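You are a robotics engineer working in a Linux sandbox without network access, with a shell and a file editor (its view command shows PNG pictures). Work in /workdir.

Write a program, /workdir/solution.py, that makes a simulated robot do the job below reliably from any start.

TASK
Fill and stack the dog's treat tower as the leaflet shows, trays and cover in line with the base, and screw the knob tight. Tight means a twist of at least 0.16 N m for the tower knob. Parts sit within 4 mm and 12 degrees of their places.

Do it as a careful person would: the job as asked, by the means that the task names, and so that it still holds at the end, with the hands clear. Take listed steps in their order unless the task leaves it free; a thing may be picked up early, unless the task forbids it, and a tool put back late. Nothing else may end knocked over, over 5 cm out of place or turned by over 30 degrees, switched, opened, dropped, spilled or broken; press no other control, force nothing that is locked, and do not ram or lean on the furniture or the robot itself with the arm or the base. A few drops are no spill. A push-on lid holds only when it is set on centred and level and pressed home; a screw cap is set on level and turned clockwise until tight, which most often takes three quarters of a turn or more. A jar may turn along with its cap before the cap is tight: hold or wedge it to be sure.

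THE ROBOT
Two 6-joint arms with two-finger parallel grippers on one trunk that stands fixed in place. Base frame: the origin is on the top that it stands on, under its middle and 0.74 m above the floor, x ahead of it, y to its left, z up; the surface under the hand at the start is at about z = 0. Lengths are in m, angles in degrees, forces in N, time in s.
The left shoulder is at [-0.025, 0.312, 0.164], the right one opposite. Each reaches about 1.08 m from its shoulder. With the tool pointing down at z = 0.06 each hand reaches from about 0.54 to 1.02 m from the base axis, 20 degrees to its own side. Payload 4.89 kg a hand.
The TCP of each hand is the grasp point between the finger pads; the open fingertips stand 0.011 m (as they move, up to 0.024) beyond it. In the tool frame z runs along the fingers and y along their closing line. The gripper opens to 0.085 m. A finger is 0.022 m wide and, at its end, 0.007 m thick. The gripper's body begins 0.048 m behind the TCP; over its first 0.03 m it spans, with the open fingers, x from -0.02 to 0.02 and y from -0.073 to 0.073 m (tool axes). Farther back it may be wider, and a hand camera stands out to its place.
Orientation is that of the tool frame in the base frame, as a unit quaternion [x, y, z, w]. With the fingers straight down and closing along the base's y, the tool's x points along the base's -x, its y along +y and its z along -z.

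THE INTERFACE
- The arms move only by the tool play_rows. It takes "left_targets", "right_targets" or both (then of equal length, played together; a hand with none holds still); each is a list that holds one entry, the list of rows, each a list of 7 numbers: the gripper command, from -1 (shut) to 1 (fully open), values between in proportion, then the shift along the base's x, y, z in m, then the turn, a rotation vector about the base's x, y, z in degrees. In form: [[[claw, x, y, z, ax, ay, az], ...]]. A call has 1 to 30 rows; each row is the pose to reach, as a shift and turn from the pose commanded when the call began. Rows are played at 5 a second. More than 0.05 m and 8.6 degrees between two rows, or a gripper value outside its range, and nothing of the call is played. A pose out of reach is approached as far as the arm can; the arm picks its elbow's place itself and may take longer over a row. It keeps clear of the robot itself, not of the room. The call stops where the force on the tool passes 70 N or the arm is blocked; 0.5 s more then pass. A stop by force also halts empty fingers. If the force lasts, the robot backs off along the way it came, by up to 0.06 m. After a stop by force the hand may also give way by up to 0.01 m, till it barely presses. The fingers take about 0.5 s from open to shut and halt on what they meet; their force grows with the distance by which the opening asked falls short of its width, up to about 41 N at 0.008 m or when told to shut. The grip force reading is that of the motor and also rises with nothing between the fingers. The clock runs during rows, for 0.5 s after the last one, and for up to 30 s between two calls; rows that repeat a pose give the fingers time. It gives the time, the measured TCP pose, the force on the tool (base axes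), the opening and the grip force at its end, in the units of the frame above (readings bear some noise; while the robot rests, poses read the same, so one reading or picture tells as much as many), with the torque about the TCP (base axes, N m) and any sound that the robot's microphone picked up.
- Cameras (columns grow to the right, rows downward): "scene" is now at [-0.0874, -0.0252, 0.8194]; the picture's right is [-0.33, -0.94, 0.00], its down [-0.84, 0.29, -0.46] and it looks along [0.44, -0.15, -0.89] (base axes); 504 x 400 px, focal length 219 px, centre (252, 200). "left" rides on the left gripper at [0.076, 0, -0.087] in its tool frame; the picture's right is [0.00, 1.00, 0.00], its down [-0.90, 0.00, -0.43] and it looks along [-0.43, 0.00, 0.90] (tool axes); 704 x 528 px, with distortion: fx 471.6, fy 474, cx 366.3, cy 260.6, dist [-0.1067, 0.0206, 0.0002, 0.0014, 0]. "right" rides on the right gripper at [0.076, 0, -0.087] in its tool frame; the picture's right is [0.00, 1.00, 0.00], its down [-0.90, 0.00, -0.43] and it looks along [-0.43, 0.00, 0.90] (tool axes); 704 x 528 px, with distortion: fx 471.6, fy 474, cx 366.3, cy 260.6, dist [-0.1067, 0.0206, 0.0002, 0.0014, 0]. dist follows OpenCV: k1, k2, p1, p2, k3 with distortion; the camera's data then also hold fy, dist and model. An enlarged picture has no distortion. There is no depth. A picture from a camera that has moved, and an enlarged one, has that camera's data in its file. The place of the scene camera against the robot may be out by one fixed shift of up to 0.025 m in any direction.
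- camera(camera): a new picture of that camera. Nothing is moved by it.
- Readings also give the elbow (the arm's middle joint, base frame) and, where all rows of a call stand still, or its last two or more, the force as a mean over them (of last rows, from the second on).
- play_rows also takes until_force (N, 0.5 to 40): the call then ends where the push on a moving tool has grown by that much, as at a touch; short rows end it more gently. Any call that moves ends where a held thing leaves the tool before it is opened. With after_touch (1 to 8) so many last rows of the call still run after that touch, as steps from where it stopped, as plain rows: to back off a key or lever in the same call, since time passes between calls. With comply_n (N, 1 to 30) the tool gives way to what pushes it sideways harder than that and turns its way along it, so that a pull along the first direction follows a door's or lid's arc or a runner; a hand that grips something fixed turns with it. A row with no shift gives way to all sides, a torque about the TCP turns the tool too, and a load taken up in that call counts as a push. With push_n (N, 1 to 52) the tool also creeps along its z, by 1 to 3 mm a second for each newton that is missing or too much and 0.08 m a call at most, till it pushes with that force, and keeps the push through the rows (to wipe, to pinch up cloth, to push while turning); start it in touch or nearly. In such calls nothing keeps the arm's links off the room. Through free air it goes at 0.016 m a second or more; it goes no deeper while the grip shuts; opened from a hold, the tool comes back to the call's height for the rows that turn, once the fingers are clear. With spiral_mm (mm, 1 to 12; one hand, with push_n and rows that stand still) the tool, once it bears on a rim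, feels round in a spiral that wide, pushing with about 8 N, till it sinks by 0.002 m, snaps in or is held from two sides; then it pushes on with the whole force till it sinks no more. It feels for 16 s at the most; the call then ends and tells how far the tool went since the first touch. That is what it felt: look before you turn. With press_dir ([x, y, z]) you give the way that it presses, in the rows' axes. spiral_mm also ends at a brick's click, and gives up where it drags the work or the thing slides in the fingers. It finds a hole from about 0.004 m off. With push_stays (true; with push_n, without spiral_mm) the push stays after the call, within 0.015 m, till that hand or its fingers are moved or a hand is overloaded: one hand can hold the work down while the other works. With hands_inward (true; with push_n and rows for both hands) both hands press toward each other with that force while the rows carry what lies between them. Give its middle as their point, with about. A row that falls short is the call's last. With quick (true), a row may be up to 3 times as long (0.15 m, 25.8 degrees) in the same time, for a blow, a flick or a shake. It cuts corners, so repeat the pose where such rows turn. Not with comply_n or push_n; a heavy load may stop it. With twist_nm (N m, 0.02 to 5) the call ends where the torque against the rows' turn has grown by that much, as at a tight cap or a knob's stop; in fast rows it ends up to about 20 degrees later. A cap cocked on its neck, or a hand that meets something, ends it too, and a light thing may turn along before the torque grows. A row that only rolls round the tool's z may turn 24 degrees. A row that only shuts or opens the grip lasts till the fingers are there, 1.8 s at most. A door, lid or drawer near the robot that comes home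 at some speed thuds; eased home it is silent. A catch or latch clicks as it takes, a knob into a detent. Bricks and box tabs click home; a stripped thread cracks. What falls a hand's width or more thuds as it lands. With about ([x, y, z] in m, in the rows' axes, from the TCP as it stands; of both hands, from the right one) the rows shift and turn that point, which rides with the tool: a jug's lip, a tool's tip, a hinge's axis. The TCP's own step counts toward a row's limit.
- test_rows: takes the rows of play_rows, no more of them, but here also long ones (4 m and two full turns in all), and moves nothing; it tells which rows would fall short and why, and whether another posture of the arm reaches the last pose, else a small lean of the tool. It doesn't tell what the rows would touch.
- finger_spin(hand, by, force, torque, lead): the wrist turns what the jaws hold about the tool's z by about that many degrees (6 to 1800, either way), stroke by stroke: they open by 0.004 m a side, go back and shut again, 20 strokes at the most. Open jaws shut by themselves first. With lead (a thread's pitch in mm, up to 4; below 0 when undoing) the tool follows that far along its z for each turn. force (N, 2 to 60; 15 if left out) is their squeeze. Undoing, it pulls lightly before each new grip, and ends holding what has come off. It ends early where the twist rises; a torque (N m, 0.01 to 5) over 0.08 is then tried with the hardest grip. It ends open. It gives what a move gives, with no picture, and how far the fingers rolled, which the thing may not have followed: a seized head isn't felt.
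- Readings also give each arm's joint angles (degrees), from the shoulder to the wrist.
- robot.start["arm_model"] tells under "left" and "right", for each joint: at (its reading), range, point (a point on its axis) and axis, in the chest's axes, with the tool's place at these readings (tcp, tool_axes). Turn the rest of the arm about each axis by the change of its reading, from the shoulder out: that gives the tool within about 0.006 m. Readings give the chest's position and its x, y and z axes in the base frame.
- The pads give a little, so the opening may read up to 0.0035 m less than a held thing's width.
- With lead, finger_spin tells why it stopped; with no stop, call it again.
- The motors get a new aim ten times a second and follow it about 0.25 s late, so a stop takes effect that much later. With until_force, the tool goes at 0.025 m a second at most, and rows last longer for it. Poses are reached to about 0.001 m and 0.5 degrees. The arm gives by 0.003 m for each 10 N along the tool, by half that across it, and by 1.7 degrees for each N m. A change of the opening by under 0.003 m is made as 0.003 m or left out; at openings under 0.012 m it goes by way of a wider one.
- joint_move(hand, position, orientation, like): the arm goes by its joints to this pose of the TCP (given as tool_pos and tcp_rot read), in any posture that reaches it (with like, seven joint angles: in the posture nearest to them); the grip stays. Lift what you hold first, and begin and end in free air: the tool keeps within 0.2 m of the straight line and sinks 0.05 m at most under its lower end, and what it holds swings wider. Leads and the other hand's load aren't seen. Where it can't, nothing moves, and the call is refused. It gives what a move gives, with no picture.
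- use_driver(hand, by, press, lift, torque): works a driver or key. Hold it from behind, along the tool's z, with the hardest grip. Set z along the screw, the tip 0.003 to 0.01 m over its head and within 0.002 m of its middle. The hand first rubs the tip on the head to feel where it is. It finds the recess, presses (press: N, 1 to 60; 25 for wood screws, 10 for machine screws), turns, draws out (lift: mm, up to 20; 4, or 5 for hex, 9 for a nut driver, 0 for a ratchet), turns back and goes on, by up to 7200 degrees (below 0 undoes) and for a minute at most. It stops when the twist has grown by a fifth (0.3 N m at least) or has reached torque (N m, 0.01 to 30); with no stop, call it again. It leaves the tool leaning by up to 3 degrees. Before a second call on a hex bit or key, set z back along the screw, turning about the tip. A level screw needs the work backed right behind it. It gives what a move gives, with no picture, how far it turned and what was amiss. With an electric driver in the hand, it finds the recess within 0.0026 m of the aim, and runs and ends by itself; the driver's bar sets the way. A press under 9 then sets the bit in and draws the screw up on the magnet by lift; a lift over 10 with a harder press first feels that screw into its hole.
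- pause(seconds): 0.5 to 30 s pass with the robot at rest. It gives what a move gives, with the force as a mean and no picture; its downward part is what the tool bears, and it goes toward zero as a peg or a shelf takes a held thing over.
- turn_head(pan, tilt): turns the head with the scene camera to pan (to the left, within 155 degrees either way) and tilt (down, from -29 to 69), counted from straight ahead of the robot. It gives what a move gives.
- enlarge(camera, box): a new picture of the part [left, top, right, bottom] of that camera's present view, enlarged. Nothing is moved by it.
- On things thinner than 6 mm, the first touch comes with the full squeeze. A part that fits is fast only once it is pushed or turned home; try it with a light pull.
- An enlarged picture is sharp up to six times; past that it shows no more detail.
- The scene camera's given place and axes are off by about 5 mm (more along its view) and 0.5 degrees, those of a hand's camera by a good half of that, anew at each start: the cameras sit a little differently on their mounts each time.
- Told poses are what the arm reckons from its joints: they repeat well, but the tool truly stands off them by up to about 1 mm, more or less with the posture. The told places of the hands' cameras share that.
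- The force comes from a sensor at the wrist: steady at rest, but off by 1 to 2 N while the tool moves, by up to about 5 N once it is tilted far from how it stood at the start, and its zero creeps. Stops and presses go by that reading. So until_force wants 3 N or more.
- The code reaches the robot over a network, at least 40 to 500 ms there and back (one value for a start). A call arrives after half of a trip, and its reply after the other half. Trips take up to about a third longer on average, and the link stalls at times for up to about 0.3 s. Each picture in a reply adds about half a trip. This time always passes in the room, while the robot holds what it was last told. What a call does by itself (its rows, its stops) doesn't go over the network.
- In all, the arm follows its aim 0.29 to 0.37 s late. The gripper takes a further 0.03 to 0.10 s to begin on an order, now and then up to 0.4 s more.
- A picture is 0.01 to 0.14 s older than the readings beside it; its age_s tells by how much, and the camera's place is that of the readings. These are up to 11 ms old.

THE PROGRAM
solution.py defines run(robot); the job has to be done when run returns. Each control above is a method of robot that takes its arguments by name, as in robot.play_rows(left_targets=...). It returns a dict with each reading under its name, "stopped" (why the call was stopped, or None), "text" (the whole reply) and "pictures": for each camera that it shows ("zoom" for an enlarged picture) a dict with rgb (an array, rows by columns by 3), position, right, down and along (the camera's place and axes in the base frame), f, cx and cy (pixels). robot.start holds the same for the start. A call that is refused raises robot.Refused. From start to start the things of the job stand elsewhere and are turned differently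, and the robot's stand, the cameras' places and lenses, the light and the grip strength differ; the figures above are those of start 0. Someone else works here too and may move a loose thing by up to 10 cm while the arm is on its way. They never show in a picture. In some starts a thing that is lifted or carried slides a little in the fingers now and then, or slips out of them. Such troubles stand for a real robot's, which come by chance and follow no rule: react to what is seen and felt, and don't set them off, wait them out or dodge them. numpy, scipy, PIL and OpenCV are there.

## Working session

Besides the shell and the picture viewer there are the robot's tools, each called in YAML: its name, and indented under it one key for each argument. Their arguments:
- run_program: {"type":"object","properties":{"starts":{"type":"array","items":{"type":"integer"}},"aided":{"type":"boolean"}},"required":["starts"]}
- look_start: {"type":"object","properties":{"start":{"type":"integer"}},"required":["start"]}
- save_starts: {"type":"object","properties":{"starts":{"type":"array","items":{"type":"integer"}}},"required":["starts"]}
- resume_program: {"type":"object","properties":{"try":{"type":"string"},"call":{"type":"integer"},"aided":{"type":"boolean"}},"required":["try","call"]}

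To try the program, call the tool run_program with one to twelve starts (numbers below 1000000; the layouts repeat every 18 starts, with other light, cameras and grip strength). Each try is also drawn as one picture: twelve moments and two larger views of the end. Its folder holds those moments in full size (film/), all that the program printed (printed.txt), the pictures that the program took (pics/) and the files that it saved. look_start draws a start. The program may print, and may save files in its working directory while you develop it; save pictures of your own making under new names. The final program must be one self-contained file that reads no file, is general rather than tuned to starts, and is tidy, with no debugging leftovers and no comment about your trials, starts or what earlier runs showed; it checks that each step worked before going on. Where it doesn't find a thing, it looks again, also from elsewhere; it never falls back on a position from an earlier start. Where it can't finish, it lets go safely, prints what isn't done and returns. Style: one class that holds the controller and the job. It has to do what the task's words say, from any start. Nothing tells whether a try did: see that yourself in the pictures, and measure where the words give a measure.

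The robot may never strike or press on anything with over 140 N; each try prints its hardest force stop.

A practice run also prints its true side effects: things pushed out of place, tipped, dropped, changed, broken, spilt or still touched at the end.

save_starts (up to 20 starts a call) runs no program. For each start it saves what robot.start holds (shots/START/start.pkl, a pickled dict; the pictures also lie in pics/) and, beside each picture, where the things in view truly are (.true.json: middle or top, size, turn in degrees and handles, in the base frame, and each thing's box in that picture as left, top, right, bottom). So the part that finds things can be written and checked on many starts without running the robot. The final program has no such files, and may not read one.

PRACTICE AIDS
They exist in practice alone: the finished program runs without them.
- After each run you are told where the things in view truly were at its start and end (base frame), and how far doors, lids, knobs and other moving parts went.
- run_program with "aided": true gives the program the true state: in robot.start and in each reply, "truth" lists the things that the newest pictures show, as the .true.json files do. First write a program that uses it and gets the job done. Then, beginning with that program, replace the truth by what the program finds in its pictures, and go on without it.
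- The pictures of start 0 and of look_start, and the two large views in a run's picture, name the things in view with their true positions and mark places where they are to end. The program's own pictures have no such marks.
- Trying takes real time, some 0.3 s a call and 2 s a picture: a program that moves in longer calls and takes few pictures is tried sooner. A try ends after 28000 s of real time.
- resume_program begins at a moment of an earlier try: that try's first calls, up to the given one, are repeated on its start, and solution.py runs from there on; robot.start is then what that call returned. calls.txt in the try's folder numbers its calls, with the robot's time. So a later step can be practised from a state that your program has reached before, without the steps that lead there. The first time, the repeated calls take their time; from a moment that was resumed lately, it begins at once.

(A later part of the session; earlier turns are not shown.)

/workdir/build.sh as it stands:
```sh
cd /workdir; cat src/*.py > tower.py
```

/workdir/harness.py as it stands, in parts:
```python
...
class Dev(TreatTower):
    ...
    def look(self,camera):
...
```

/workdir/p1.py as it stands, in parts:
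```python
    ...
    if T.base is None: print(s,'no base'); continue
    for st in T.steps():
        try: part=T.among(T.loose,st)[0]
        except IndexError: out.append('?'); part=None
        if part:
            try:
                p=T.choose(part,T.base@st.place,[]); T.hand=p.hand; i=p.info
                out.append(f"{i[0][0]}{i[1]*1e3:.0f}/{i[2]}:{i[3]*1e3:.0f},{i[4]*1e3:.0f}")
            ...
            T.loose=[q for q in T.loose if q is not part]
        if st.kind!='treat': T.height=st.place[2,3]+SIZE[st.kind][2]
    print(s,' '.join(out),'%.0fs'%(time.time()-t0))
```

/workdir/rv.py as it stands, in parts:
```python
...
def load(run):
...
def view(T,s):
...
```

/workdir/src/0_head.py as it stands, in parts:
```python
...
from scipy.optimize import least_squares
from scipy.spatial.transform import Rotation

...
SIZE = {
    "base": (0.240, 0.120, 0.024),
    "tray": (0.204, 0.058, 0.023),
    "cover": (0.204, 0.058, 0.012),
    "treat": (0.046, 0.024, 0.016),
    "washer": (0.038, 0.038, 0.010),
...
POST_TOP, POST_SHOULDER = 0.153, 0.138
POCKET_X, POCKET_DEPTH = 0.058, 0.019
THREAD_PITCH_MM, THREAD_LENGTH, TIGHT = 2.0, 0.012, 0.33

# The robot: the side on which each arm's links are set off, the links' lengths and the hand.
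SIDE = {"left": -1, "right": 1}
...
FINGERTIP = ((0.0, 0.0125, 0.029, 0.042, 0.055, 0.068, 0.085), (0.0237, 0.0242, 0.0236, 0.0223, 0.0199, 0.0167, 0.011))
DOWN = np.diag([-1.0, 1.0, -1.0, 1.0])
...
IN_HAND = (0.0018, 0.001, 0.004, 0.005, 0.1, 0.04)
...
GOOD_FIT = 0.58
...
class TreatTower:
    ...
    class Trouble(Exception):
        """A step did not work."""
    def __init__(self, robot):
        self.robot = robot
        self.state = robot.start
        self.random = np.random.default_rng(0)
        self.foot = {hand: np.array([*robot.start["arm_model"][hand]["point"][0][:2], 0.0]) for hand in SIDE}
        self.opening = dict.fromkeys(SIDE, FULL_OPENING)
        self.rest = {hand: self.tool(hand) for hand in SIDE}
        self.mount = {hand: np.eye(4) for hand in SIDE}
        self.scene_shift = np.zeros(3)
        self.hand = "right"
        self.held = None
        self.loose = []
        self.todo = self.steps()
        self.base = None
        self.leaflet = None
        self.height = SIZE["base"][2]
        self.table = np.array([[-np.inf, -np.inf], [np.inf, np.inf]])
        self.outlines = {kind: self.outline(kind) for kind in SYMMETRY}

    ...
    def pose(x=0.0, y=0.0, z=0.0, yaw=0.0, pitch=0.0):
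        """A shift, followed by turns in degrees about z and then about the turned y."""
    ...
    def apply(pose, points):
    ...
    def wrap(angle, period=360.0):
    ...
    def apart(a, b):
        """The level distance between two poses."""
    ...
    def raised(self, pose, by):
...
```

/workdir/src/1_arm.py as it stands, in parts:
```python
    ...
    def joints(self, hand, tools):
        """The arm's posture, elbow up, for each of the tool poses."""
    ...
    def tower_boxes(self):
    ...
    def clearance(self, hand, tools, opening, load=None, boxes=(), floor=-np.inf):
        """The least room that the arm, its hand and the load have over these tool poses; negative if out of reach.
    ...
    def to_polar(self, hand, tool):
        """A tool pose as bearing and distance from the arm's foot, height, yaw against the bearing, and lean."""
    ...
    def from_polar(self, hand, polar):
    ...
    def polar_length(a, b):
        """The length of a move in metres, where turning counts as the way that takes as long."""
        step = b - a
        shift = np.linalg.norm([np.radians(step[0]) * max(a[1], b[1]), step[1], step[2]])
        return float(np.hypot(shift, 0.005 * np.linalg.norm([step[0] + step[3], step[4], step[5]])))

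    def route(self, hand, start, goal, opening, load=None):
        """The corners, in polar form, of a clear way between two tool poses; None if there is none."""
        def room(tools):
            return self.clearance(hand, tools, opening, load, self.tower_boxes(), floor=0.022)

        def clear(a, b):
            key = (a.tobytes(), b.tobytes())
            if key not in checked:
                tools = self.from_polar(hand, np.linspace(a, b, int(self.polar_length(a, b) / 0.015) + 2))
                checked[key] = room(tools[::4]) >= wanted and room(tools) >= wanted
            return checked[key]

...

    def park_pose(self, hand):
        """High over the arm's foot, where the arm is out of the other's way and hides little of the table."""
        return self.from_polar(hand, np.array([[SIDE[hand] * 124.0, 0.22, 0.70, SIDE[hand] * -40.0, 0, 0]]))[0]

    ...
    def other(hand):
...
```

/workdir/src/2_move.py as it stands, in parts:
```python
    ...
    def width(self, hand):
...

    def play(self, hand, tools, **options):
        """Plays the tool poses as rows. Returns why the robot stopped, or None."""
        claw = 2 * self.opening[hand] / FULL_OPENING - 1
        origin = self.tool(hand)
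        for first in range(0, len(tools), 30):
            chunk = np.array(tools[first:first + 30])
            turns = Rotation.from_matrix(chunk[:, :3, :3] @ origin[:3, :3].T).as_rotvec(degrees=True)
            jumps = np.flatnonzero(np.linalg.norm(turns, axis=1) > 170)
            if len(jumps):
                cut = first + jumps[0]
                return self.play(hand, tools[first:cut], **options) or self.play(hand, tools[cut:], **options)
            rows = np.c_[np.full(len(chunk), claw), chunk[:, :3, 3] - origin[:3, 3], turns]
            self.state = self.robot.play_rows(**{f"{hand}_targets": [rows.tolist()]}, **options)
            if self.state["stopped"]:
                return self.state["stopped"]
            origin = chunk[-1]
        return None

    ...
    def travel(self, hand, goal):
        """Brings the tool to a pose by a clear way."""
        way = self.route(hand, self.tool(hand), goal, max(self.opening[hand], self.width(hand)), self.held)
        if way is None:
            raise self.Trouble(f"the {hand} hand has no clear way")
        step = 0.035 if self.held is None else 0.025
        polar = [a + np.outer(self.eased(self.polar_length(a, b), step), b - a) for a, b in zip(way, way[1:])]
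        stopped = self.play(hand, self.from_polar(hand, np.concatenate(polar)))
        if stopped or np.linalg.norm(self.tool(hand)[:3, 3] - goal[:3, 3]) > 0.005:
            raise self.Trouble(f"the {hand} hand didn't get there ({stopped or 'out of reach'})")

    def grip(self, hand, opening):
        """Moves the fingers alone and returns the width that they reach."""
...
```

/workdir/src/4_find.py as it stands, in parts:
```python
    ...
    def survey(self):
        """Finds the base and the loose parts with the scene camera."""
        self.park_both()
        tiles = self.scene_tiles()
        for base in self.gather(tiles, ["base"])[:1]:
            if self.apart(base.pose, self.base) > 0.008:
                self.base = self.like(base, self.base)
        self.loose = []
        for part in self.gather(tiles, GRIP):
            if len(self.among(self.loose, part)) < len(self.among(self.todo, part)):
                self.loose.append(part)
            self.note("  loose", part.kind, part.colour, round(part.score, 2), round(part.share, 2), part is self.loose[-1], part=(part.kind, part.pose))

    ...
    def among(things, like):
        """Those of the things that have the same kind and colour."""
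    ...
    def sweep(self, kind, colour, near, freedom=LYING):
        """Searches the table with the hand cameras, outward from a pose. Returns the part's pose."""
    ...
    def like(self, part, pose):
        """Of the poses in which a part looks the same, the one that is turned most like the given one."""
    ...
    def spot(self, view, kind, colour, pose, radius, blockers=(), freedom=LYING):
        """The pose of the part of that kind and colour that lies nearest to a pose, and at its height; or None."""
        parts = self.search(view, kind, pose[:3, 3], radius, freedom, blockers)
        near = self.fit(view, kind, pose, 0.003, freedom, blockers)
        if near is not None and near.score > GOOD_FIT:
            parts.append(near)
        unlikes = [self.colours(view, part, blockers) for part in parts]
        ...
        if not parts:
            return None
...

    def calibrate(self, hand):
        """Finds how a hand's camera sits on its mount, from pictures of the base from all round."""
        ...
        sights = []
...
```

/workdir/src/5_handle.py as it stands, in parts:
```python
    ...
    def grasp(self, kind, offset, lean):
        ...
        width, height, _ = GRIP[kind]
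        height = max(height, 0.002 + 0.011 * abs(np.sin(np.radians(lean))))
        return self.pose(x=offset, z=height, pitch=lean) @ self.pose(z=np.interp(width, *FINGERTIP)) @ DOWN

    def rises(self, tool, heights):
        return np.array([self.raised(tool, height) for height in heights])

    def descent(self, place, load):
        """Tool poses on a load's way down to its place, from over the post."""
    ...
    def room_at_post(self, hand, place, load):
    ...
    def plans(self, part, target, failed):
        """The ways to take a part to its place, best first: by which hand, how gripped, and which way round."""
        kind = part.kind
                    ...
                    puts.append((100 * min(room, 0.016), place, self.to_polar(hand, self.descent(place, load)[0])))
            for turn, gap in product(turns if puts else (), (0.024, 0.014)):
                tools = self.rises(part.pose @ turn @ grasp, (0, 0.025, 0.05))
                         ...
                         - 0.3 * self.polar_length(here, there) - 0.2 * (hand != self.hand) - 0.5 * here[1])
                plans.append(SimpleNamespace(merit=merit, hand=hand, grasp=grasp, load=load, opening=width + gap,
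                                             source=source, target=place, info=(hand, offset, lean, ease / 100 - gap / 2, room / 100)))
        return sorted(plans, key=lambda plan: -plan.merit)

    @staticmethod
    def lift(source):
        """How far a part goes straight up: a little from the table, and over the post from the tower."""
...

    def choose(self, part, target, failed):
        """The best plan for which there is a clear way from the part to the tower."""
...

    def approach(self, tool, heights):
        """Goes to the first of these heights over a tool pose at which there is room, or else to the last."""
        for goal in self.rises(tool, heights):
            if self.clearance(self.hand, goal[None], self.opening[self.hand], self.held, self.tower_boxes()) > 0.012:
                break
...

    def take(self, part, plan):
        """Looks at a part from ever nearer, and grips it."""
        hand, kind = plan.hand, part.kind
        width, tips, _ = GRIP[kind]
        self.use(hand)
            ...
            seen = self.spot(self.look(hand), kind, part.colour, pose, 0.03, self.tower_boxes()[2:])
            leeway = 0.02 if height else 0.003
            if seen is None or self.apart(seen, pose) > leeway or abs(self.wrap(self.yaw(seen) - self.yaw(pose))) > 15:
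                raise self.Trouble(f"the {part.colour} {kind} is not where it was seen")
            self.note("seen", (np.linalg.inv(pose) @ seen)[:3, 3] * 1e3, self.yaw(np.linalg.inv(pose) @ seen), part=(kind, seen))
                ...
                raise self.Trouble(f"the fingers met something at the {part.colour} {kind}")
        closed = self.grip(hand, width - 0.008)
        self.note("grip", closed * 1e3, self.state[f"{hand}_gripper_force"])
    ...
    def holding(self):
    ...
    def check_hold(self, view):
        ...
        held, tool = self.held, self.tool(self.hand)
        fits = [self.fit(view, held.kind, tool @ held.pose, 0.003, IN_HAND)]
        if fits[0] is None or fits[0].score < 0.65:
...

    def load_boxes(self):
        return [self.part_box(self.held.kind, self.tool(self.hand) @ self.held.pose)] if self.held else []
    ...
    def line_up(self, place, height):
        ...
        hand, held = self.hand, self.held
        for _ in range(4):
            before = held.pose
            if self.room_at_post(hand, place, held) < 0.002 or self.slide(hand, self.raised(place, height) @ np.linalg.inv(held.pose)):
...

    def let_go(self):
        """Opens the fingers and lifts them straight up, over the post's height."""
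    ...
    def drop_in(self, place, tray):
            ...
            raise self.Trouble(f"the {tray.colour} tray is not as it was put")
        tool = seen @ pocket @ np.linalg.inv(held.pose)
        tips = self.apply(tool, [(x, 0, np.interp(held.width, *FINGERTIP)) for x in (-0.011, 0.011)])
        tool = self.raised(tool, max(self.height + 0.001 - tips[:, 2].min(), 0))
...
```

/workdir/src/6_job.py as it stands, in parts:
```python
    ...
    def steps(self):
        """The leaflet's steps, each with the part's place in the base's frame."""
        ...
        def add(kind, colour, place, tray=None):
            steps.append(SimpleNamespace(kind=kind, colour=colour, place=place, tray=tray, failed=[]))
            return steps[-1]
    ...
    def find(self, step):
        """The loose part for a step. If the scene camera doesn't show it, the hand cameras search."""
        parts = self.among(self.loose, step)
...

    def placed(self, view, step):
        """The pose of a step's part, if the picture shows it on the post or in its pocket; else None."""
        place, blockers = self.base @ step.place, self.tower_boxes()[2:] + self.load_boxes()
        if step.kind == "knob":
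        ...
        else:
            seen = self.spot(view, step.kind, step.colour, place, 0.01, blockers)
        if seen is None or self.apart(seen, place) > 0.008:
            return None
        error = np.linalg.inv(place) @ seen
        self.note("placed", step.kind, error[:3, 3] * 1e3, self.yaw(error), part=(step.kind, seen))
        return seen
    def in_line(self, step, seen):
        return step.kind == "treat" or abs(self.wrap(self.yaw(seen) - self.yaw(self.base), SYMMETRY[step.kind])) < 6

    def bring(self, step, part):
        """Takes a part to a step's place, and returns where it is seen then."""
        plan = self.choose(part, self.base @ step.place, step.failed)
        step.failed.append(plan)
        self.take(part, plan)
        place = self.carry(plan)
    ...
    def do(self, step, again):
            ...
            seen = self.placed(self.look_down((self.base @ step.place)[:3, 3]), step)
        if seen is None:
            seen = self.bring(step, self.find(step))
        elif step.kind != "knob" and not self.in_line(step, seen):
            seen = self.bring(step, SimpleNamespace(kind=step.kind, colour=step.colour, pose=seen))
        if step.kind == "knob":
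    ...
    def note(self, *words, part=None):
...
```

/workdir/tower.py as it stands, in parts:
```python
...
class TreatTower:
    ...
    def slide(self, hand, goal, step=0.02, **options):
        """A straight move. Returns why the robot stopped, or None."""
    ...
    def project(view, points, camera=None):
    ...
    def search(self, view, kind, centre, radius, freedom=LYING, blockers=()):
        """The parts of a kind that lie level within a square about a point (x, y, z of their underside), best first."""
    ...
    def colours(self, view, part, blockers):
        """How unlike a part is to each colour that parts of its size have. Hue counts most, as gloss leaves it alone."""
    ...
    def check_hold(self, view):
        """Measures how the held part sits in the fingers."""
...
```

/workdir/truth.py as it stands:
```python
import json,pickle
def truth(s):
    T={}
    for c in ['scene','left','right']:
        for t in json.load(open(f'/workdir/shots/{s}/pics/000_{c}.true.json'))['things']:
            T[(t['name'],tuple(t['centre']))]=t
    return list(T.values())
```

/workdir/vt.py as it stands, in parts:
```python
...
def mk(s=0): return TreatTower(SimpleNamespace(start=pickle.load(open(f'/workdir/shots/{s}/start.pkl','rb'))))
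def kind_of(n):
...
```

```bash
cd /workdir && python - <<'E'
p='src/0_head.py'; s=open(p).read()
s=s.replace("from scipy.spatial","from scipy.sparse.csgraph import dijkstra\nfrom scipy.spatial")
s=s.replace("POCKET_X, POCKET_DEPTH = 0.058, 0.019\n","POCKET_X, POCKET_DEPTH = 0.058, 0.019\nDROP_SHIFT = 0.0016  # A treat that is let go tips, and lands this much nearer to the end that was held.\n")
s=s.replace("        self.loose = []\n","        self.loose = []\n        self.absent = []\n")
open(p,'w').write(s)

p='src/1_arm.py'; s=open(p).read()
old=s[s.index("        def clear(a, b):"):s.index("    def park_pose")]
s=s.replace(old,'''        def clear(i, j):
            if (i, j) not in checked:
                tools = self.from_polar(hand, np.linspace(stops[i], stops[j], int(costs[i, j] / 0.015) + 1))
                wanted = min(0.014, rooms[i] - 0.001, rooms[j] - 0.001)
                checked[i, j] = room(tools[::4]) >= wanted and room(tools) >= wanted
            return checked[i, j]

        first, last = self.to_polar(hand, start), self.to_polar(hand, goal)
        stops, rooms, checked = [first, last], [room(start[None]), room(goal[None])], {}
        if min(rooms) < -0.5:
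            return None
        low, top = sorted((first[2], last[2]))
        for spread in (0, 1, 1, 2):
            vias = first + self.random.uniform(size=(50, 6)) * (last - first)
            vias += self.random.normal(size=(50, 6)) * spread * [12, 0.07, 0, 25, 0, 0]
            vias[:, 2] = self.random.uniform(low, top + 0.1 * spread, 50)
            if not spread:
                vias = np.array([np.r_[end[:2], z, end[3:]] for end in (first, last) for z in (end[2] + 0.05, top, top + 0.1)])
            for via, tool in zip(vias, self.from_polar(hand, vias)):
                if room(tool[None]) > 0.015:
                    stops, rooms = stops + [via], rooms + [0.015]
            costs = self.polar_length(np.array(stops)[:, None], np.array(stops)) + 0.04
            while (before := dijkstra(costs, indices=1, return_predecessors=True)[1])[0] >= 0:
                way = [0]
                while way[-1] != 1:
                    way.append(before[way[-1]])
                blocked = next((leg for leg in zip(way, way[1:]) if not clear(*leg)), None)
                if blocked is None:
                    return [stops[index] for index in way]
                costs[blocked] = costs[blocked[::-1]] = 0
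        return None

''')
old=s[s.index("        step = b - a\n"):s.index("    def route(")]
s=s.replace(old,'''        bearing, radius, z, turn, *lean = np.moveaxis(b - a, -1, 0)
        arc = np.radians(bearing) * np.maximum(a[..., 1], b[..., 1])
        return np.linalg.norm([arc, radius, z, 0.005 * (bearing + turn), *np.multiply(0.005, lean)], axis=0)

''')
open(p,'w').write(s)

p='src/2_move.py'; s=open(p).read()
s=s.replace('''    def play(self''','''    def span(self, hand):
        """The widest that a hand's fingers will be on its next move."""
        return max(self.opening[hand], self.width(hand))

    def play(self''')
s=s.replace("max(self.opening[hand], self.width(hand)), self.held)","self.span(hand), self.held)")
open(p,'w').write(s)

p='src/4_find.py'; s=open(p).read()
old=s[s.index("        parts = self.search(view, kind, pose[:3, 3], radius"):s.index("    def calibrate")]
s=s.replace(old,'''        def suits(part):
            unlike = self.colours(view, part, blockers)
            return unlike[kind, colour] < min(0.35, *unlike.values()) + 0.2

        parts = self.search(view, kind, pose[:3, 3], radius, freedom, blockers)
        near = self.fit(view, kind, pose, 0.003, freedom, blockers)
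        if near is not None and near.score > GOOD_FIT:
            parts.append(near)
        best = max(filter(suits, parts), default=None,
                   key=lambda part: part.score - 3 * self.distance(kind, self.like(part, pose), pose))
        return best and self.like(best, pose)

    def distance(self, kind, a, b):
        """How far a part's outline goes, at the most, from one pose to another."""
        points = self.outlines[kind].points
        return np.linalg.norm(self.apply(a, points) - self.apply(b, points), axis=1).max()

''')
s=s.replace('''            if len(self.among(self.loose, part)) < len(self.among(self.todo, part)):
''','''            mirage = any(self.apart(part.pose, other.pose) < 0.008 for other in self.among(self.absent, part))
            if not mirage and len(self.among(self.loose, part)) < len(self.among(self.todo, part)):
''')
s=s.replace("part is self.loose[-1]","any(part is p for p in self.loose)")
s=s.replace("if self.apart(base.pose, self.base) > 0.008:","if self.distance(\"base\", self.like(base, self.base), self.base) > 0.008:")
open(p,'w').write(s)

p='src/5_handle.py'; s=open(p).read()
old=s[s.index("        height = max(height, 0.002 + 0.011"):s.index("    def rises")]
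s=s.replace(old,'''        corner = 0.011 * np.sin(np.radians(lean))
        tips = self.pose(x=offset - corner, z=max(height, 0.002 + abs(corner)), pitch=lean)
        return tips @ self.pose(z=np.interp(width, *FINGERTIP)) @ DOWN

''')
s=s.replace("(0.024, 0.014)):","(0.024, 0.014, 0.008)):")
s=s.replace("plans.append(SimpleNamespace(merit=merit, hand=hand,","plans.append(SimpleNamespace(merit=merit, part=part, hand=hand,")
s=s.replace("        return sorted(plans, key=lambda plan: -plan.merit)\n","        return plans\n")
s=s.replace("its place, best first: by which","its place: by which")
old=s[s.index("    def choose(self"):s.index("    def approach")]
s=s.replace(old,'''    def choose(self, parts, target, failed):
        """The best plan for which there is a clear way from one of these like parts to the tower."""
        plans = [plan for part in parts for plan in self.plans(part, target, failed)]
        for plan in sorted(plans, key=lambda plan: -plan.merit)[:12]:
            lifted = self.raised(plan.source, self.lift(plan.source)) @ plan.grasp
            if self.route(plan.hand, lifted, self.descent(plan.target, plan.load)[0], plan.opening, plan.load):
                self.note("plan", plan.part.colour, plan.part.kind, plan.info)
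                return plan
        raise self.Trouble(f"no hand can take the {parts[0].colour} {parts[0].kind} to its place")

''')
s=s.replace("self.opening[self.hand], self.held, self.tower_boxes()) > 0.012","self.span(self.hand), self.held, self.tower_boxes()) > 0.012")
s=s.replace('''    def take(self, part, plan):
        """Looks at a part from ever nearer, and grips it."""
        hand, kind = plan.hand, part.kind
''','''    def take(self, plan):
        """Looks at a part from ever nearer, and grips it."""
        hand, part, kind = plan.hand, plan.part, plan.part.kind
''')
s=s.replace('''            leeway = 0.02 if height else 0.003
            if seen is None or self.apart(seen, pose) > leeway or abs(self.wrap(self.yaw(seen) - self.yaw(pose))) > 15:
''','''            if seen is None:
                self.absent.append(part)
            if seen is None or self.distance(kind, seen, pose) > (0.015 if height else 0.003):
''')
s=s.replace("self.grip(hand, width - 0.008)","self.grip(hand, 0.0)")
old=s[s.index("        fits = [self.fit(view, held.kind, tool @ held.pose"):s.index("    def load_boxes")]
s=s.replace(old,'''        pose, pads = tool @ held.pose, tool @ self.pose(z=0.015)
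        best, score = None, 0.4
        for pitches in ((0,), (-7, 7, -15, 15, -25, 25)):
            for pitch, x, z in product(pitches, (0, -0.005, 0.005, -0.01, 0.01), (0, -0.005, 0.005)):
                guess = pads @ self.pose(pitch=pitch) @ np.linalg.inv(pads) @ pose @ self.pose(x=x, z=z)
                fit = self.fit(view, held.kind, guess, 0.003, IN_HAND)
                merit = fit.score - 0.012 * np.hypot(x * 1000, z * 1000) - 0.003 * abs(pitch) if fit else 0
                if merit > score:
                    best, score = fit.pose, merit
            if score > 0.68:
                break
        if not self.holding() or best is None:
            raise self.Trouble(f"the {held.colour} {held.kind} has slipped")
        change = np.linalg.inv(pose) @ best
        self.note("hold", round(score, 2), len(pitches), change[:3, 3] * 1e3, Rotation.from_matrix(change[:3, :3]).as_rotvec(degrees=True), part=(held.kind, best))
        if self.distance(held.kind, best, pose) > 0.0022:
            held.pose = np.linalg.inv(tool) @ best

''')
s=s.replace('''        tool = seen @ pocket @ np.linalg.inv(held.pose)
''','''        grasp = np.linalg.inv(held.pose)
        tool = seen @ pocket @ self.pose(x=np.copysign(DROP_SHIFT, -self.apply(grasp, [(0, 0, 0.024)])[0, 0])) @ grasp
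''')
open(p,'w').write(s)

p='src/6_job.py'; s=open(p).read()
s=s.replace("place=place, tray=tray, failed=[]","place=place, found=place, tray=tray, failed=[]")
old=s[s.index('        """The loose part for a step.'):s.index("    def placed")]
s=s.replace(old,'''        """The loose parts for a step. If the scene camera shows none, the hand cameras search."""
        near = step.failed[-1].source if step.failed else self.base
        return self.among(self.loose, step) or [
            SimpleNamespace(kind=step.kind, colour=step.colour, pose=self.sweep(step.kind, step.colour, near))]

''')
s=s.replace("place, blockers = self.base @ step.place, self","place, blockers = self.base @ step.place, self")
s=s.replace("seen = self.spot(view, step.kind, step.colour, place, 0.01, blockers)","seen = self.spot(view, step.kind, step.colour, self.base @ step.found, 0.01, blockers)")
s=s.replace('''        error = np.linalg.inv(place) @ seen
''','''        step.found = np.linalg.inv(self.base) @ seen
        error = np.linalg.inv(place) @ seen
''')
s=s.replace("SYMMETRY[step.kind])) < 6","SYMMETRY[step.kind])) < 3")
s=s.replace('''    def bring(self, step, part):
        """Takes a part to a step's place, and returns where it is seen then."""
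        plan = self.choose(part, ''','''    def bring(self, step, parts):
        """Takes one of the parts to a step's place, and returns where it is seen then."""
        plan = self.choose(parts, ''')
s=s.replace("self.take(part, plan)","self.take(plan)")
s=s.replace("self.bring(step, SimpleNamespace(kind=step.kind, colour=step.colour, pose=seen))","self.bring(step, [SimpleNamespace(kind=step.kind, colour=step.colour, pose=seen)])")
open(p,'w').write(s)
p='p1.py'; s=open(p).read()
s=s.replace("p=T.choose(part,T.base@st.place,[]);","p=T.choose(T.among(T.loose,st),T.base@st.place,[]); part=p.part;")
s=s.replace("        if st.kind!='treat': T.height=st.place[2,3]+SIZE[st.kind][2]\n","")
s=s.replace("    for st in T.steps():\n","    for st in T.steps():\n        if st.kind in('tray','cover'): T.height=st.place[2,3]+SIZE[st.kind][2]\n")
open(p,'w').write(s)
E
sh build.sh; cp harness.py solution.py
cat > r1.py <<'E'
from vt import *
from truth import truth
import sys
for s in map(int,sys.argv[1:]):
    T=mk(s); TR=truth(s); T.state=T.robot.start
    start={h:T.tool(h) for h in SIDE}
    for t in TR:
        k=kind_of(t['name']); P=T.pose(*t['centre'][:2],0,t['yaw'])
        if k=='base': B=P
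        elif k=='leaflet': T.leaflet=P@T.pose(y=-0.075)
    out=[]; t0=time.time(); n=0; legs=0; worst=0
    for h in SIDE: T.rest[h]=T.raised(start[h],max(0.45-start[h][2,3],0))
    for h in ('right','left'):
        if T.route(h,T.rest[h],T.park_pose(h),.085) is None: out.append('park '+h)
        T.rest[h]=T.park_pose(h)
    T.base=B
    for h in SIDE:
        facing=T.joints(h,(T.raised(T.base,0.2)@DOWN)[None]).heading[0]; k=0
        stands=((0.0,0,0.22),(0.0,25,0.21),(-0.09,-10,0.12))
        for index,yaw in enumerate(np.linspace(-140,140,8)):
            back,lean,height=stands[index%3]
            tool=T.pose(*T.base[:3,3],facing+yaw)@T.pose(x=back,pitch=lean)@T.pose(z=height)@DOWN
            if T.clearance(h,tool[None],.085,boxes=T.tower_boxes())<0.015: continue
            t1=time.time(); w=T.route(h,tool,T.park_pose(h),.085); n+=1; k+=1; worst=max(worst,time.time()-t1)
            if w is None: out.append(f'{h}{index}')
            else: legs+=len(w)-1
        out.append(k)
    print(s,out,n,legs,'%.1fs worst %.1f'%(time.time()-t0,worst))
E
python r1.py $(seq 0 17)
```

```text
0 [8, 8] 16 27 0.9s worst 0.1
1 [8, 8] 16 28 0.8s worst 0.1
2 [8, 8] 16 25 0.7s worst 0.1
3 [6, 6] 12 21 0.7s worst 0.1
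4 [8, 8] 16 27 0.8s worst 0.1
5 [8, 8] 16 25 0.7s worst 0.1
6 [7, 7] 14 24 0.8s worst 0.1
7 [8, 8] 16 25 0.7s worst 0.1
8 [8, 8] 16 27 0.8s worst 0.1
9 [8, 8] 16 27 0.8s worst 0.1
10 [8, 7] 15 25 0.7s worst 0.1
11 [6, 6] 12 20 0.6s worst 0.1
12 [6, 8] 14 23 0.7s worst 0.1
13 [8, 8] 16 25 0.6s worst 0.1
14 [8, 8] 16 26 0.7s worst 0.1
15 [6, 7] 13 22 0.7s worst 0.1
16 [7, 7] 14 22 0.6s worst 0.1
17 [8, 8] 16 26 0.7s worst 0.1
```

```bash
cd /workdir && cat > h2.py <<'E'
from rv import *
import sys
np.set_printoptions(precision=1,suppress=True)
for run in sys.argv[1:]:
    T,S=load(run); t0=time.time(); n=0; prev=None
    for s in S:
        if not s['held']: prev=None; continue
        v=view(T,s); T.held=SimpleNamespace(**s['held']); T.tool=lambda h:s['tool']; T.holding=lambda:True
        if prev is not None: T.held.pose=prev
        b=T.held.pose; L=[]; T.note=lambda *w,part=None: L.append(w); n+=1
        try: T.check_hold(v)
        except T.Trouble as e: L.append(e)
        prev=T.held.pose
        if T.held.pose is not b or not isinstance(L[0],tuple) or L[0][2]>1: print(run,s['n'],T.held.kind,*L)
    print(n,time.time()-t0)
E
(python h2.py 020_start0 020_start9 > /tmp/a.txt &  python p1.py 0 5 9 6 15 > /tmp/b.txt; wait); cat /tmp/a.txt /tmp/b.txt
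```

```text
020_start0 85 tray ('hold', np.float64(0.9), 1, array([4.8, 0.6, 0.2]), array([-0. ,  0.2, -0.5]))
020_start0 218 treat ('hold', np.float64(0.84), 1, array([ 0.8,  0.9, -1.6]), array([-0. , -0.9,  0.7]))
020_start0 286 tray ('hold', np.float64(0.99), 1, array([ 1.9, -0.9, -1. ]), array([ 0. , -0.5,  0.3]))
020_start0 489 cover ('hold', np.float64(0.74), 1, array([0.6, 0.2, 1. ]), array([-0. , -0.6, -0.5]))
60 9.456327199935913
020_start9 191 treat ('hold', np.float64(0.88), 1, array([ 1.1,  0.4, -1.6]), array([ 0. , -0.7, -0.5]))
020_start9 330 cover ('hold', np.float64(0.82), 1, array([-2.3,  0.1,  1.1]), array([-0. , -1.2, -0.5]))
020_start9 332 cover ('hold', np.float64(0.72), 1, array([ 3.1, -0.1, -2.8]), array([ 0. ,  1.2, -0.1]))
020_start9 349 washer ('hold', np.float64(0.6), 6, array([-6.8,  0. , -1.2]), array([ 0.1, 24.1,  0. ]))
47 7.638615846633911
0 r54/32:20,16 r-14/-8:20,16 r-14/24:20,16 l-54/-16:20,16 l-14/0:20,16 r14/0:20,15 ? r-14/0:20,16 r-14/0:20,16 l-54/0:20,16 l-14/0:20,16 l-14/0:20,16 l-54/0:20,16 l0/0:20,11 l0/0:20,16 8s
5 r-54/-24:20,16 r-14/-8:20,16 r-14/-8:20,16 r-54/-16:20,16 r-14/0:20,16 r14/0:12,15 r54/0:20,16 r-14/0:20,16 r-14/-8:7,16 r-54/0:20,16 r-14/0:20,16 r-14/0:20,16 l-54/0:20,16 l0/0:20,11 l0/0:20,16 9s
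9 r-54/-24:20,16 r-14/-8:19,16 l-14/-8:20,16 r-54/-16:20,16 l-14/0:20,16 ? l-54/0:20,14 r-14/0:20,16 r-14/0:16,16 r-54/0:20,16 r-14/0:20,16 r-14/0:13,16 l-54/0:20,16 l0/-32:11,11 l0/0:20,16 9s
6 r-54/-24:20,16 r-14/-8:20,13 r14/24:10,16 r-54/-16:20,16 r-14/0:20,16 r14/16:20,16 r-54/-8:20,16 r-14/0:20,16 r-14/16:20,16 r-54/0:20,16 r-14/0:20,16 r-14/0:20,16 r-54/0:20,16 r0/0:20,11 r0/0:20,16 9s
15 r-54/-24:20,16 r-14/-8:20,16 r14/16:20,14 r-54/-16:20,16 r-14/0:20,16 r-14/0:20,16 r54/16:20,16 r-14/0:20,16 r-14/0:20,16 r-54/0:20,16 r-14/0:20,16 r-14/-16:20,16 r-54/0:20,16 r0/0:20,11 r0/0:20,16 9s
```

```bash
cd /workdir && python - <<'E'
p='src/5_handle.py'; s=open(p).read()
s=s.replace("best, score = fit.pose, merit","best, score = fit, merit")
old=s[s.index("        change = np.linalg.inv(pose) @ best"):s.index("    def load_boxes")]
s=s.replace(old,'''        before, now = (self.project(view, self.apply(where, best.edges.points)) for where in (pose, best.pose))
        moved = np.linalg.norm(now - before, axis=1).mean()
        change = np.linalg.inv(pose) @ best.pose
        self.note("hold", round(score, 2), len(pitches), round(moved, 1), change[:3, 3] * 1e3, Rotation.from_matrix(change[:3, :3]).as_rotvec(degrees=True), part=(held.kind, best.pose))
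        if moved > 5:
            held.pose = np.linalg.inv(tool) @ best.pose

''')
open(p,'w').write(s)
s=open('h2.py').read()
s=s.replace("        prev=T.held.pose\n","        prev=T.held.pose\n        if isinstance(L[0],tuple): M.setdefault(T.held.kind,[]).append(L[0][3])\n").replace("for run in sys","M={}\nfor run in sys")+"for k,m in M.items(): print(k,len(m),np.percentile(m,[50,80,95,100]))\n"
open('h2.py','w').write(s)
E
sh build.sh; (python h2.py 020_start0 020_start9 > /tmp/a.txt &  python h2.py 020_start5 020_start11 > /tmp/b.txt; wait); cat /tmp/a.txt /tmp/b.txt | sed 's/np.float64//g;s/array//g'
```

```text
020_start0 85 tray ('hold', (0.9), 1, (18.6), ([4.8, 0.6, 0.2]), ([-0. ,  0.2, -0.5]))
020_start0 156 treat ('hold', (0.76), 1, (6.0), ([1.3, 0.8, 0.9]), ([-0. , -0.6,  0.4]))
020_start0 239 treat ('hold', (0.82), 1, (5.2), ([0.9, 1.3, 0. ]), ([-0. , -1.4,  0.4]))
020_start0 284 tray ('hold', (0.99), 1, (5.2), ([ 1.1, -0.8, -0.4]), ([ 0. , -0.2,  0.2]))
60 9.45054841041565
020_start9 330 cover ('hold', (0.82), 1, (7.5), ([-2.3,  0.1,  1.1]), ([-0. , -1.2, -0.5]))
020_start9 332 cover ('hold', (0.72), 1, (7.3), ([ 3.1, -0.1, -2.8]), ([ 0. ,  1.2, -0.1]))
020_start9 349 washer ('hold', (0.6), 6, (17.6), ([-6.8,  0. , -1.2]), ([ 0.1, 24.1,  0. ]))
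020_start9 381 washer ('hold', (0.82), 1, (5.1), ([-0.1, -0.9,  1.2]), ([-0., -0.,  0.]))
47 7.767462253570557
tray 29 [ 2.7  3.4  5.  18.6]
treat 59 [2.5 3.6 4.2 6. ]
cover 6 [3.6 7.3 7.5 7.5]
washer 7 [ 3.3  4.8 13.8 17.6]
knob 6 [2.  2.2 2.4 2.4]
020_start5 279 treat ('hold', (0.76), 1, (5.4), ([ 4.7,  1.1, -0.5]), ([0. , 0. , 0.3]))
020_start5 415 knob ('hold', (0.67), 6, (2.7), ([ 1. , -0.5, -0.7]), ([ 0.1, -2.2, -0.2]))
020_start5 418 knob ('hold', (0.67), 6, (2.2), ([ 0.7, -0.5, -0.8]), ([ 0. , -1.3,  0.1]))
47 8.594188690185547
020_start11 195 tray ('hold', (0.86), 1, (5.0), ([0.4, 0.9, 0.4]), ([-0.1, -0.1, -0.2]))
020_start11 354 knob ('hold', (0.66), 6, (1.6), ([-0.2,  0.4, -0.1]), ([0. , 0.5, 0. ]))
45 7.4455156326293945
tray 25 [2.3 3.2 3.8 5. ]
treat 48 [2.7 3.7 4.3 5.4]
cover 6 [2.5 3.5 3.6 3.6]
washer 7 [2.4 3.  3.7 3.9]
knob 6 [2.  2.2 2.6 2.7]
```

```bash
cd /workdir && python - <<'E'
p='src/5_handle.py'; s=open(p).read()
s=s.replace("merit = fit.score - 0.012 * np.hypot(x * 1000, z * 1000) - 0.003 * abs(pitch) if fit else 0","merit = fit.score - 0.1 * any((pitch, x, z)) - 4 * np.hypot(x, z) - 0.002 * abs(pitch) if fit else 0")
s=s.replace("best, score = None, 0.4","best, score = None, 0.35")
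s=s.replace("if score > 0.68:","if score > 0.62:")
s=s.replace("if moved > 5:","if moved > 6:")
old=s[s.index("        for _ in range(4):\n            before = held.pose"):s.index("    def let_go")]
s=s.replace(old,'''        for _ in range(3):
            before = held.pose
            if self.room_at_post(hand, place, held) < 0.002 or self.slide(hand, self.raised(place, height) @ np.linalg.inv(held.pose)):
                raise self.Trouble(f"the {held.colour} {held.kind} has turned in the fingers")
            view = self.look(hand)
            self.check_hold(view)
            if held.pose is before:
                break
        return view

''')
open(p,'w').write(s)
E
sh build.sh; cp harness.py solution.py; (python h2.py 020_start0 020_start9 > /tmp/a.txt &  python h2.py 020_start5 020_start11 > /tmp/b.txt; wait); cat /tmp/a.txt /tmp/b.txt | sed 's/np.float64//g;s/array//g' | grep 020
```

```text
020_start0 85 tray ('hold', (0.84), 1, (18.6), ([4.8, 0.6, 0.2]), ([-0. ,  0.2, -0.5]))
020_start0 286 tray ('hold', (0.99), 1, (8.3), ([ 1.9, -0.9, -1. ]), ([ 0. , -0.5,  0.3]))
020_start9 349 washer ('hold', (0.55), 6, (18.3), ([-2.3, -0. , -3.2]), ([ 0.1, 24.6,  0. ]))
```

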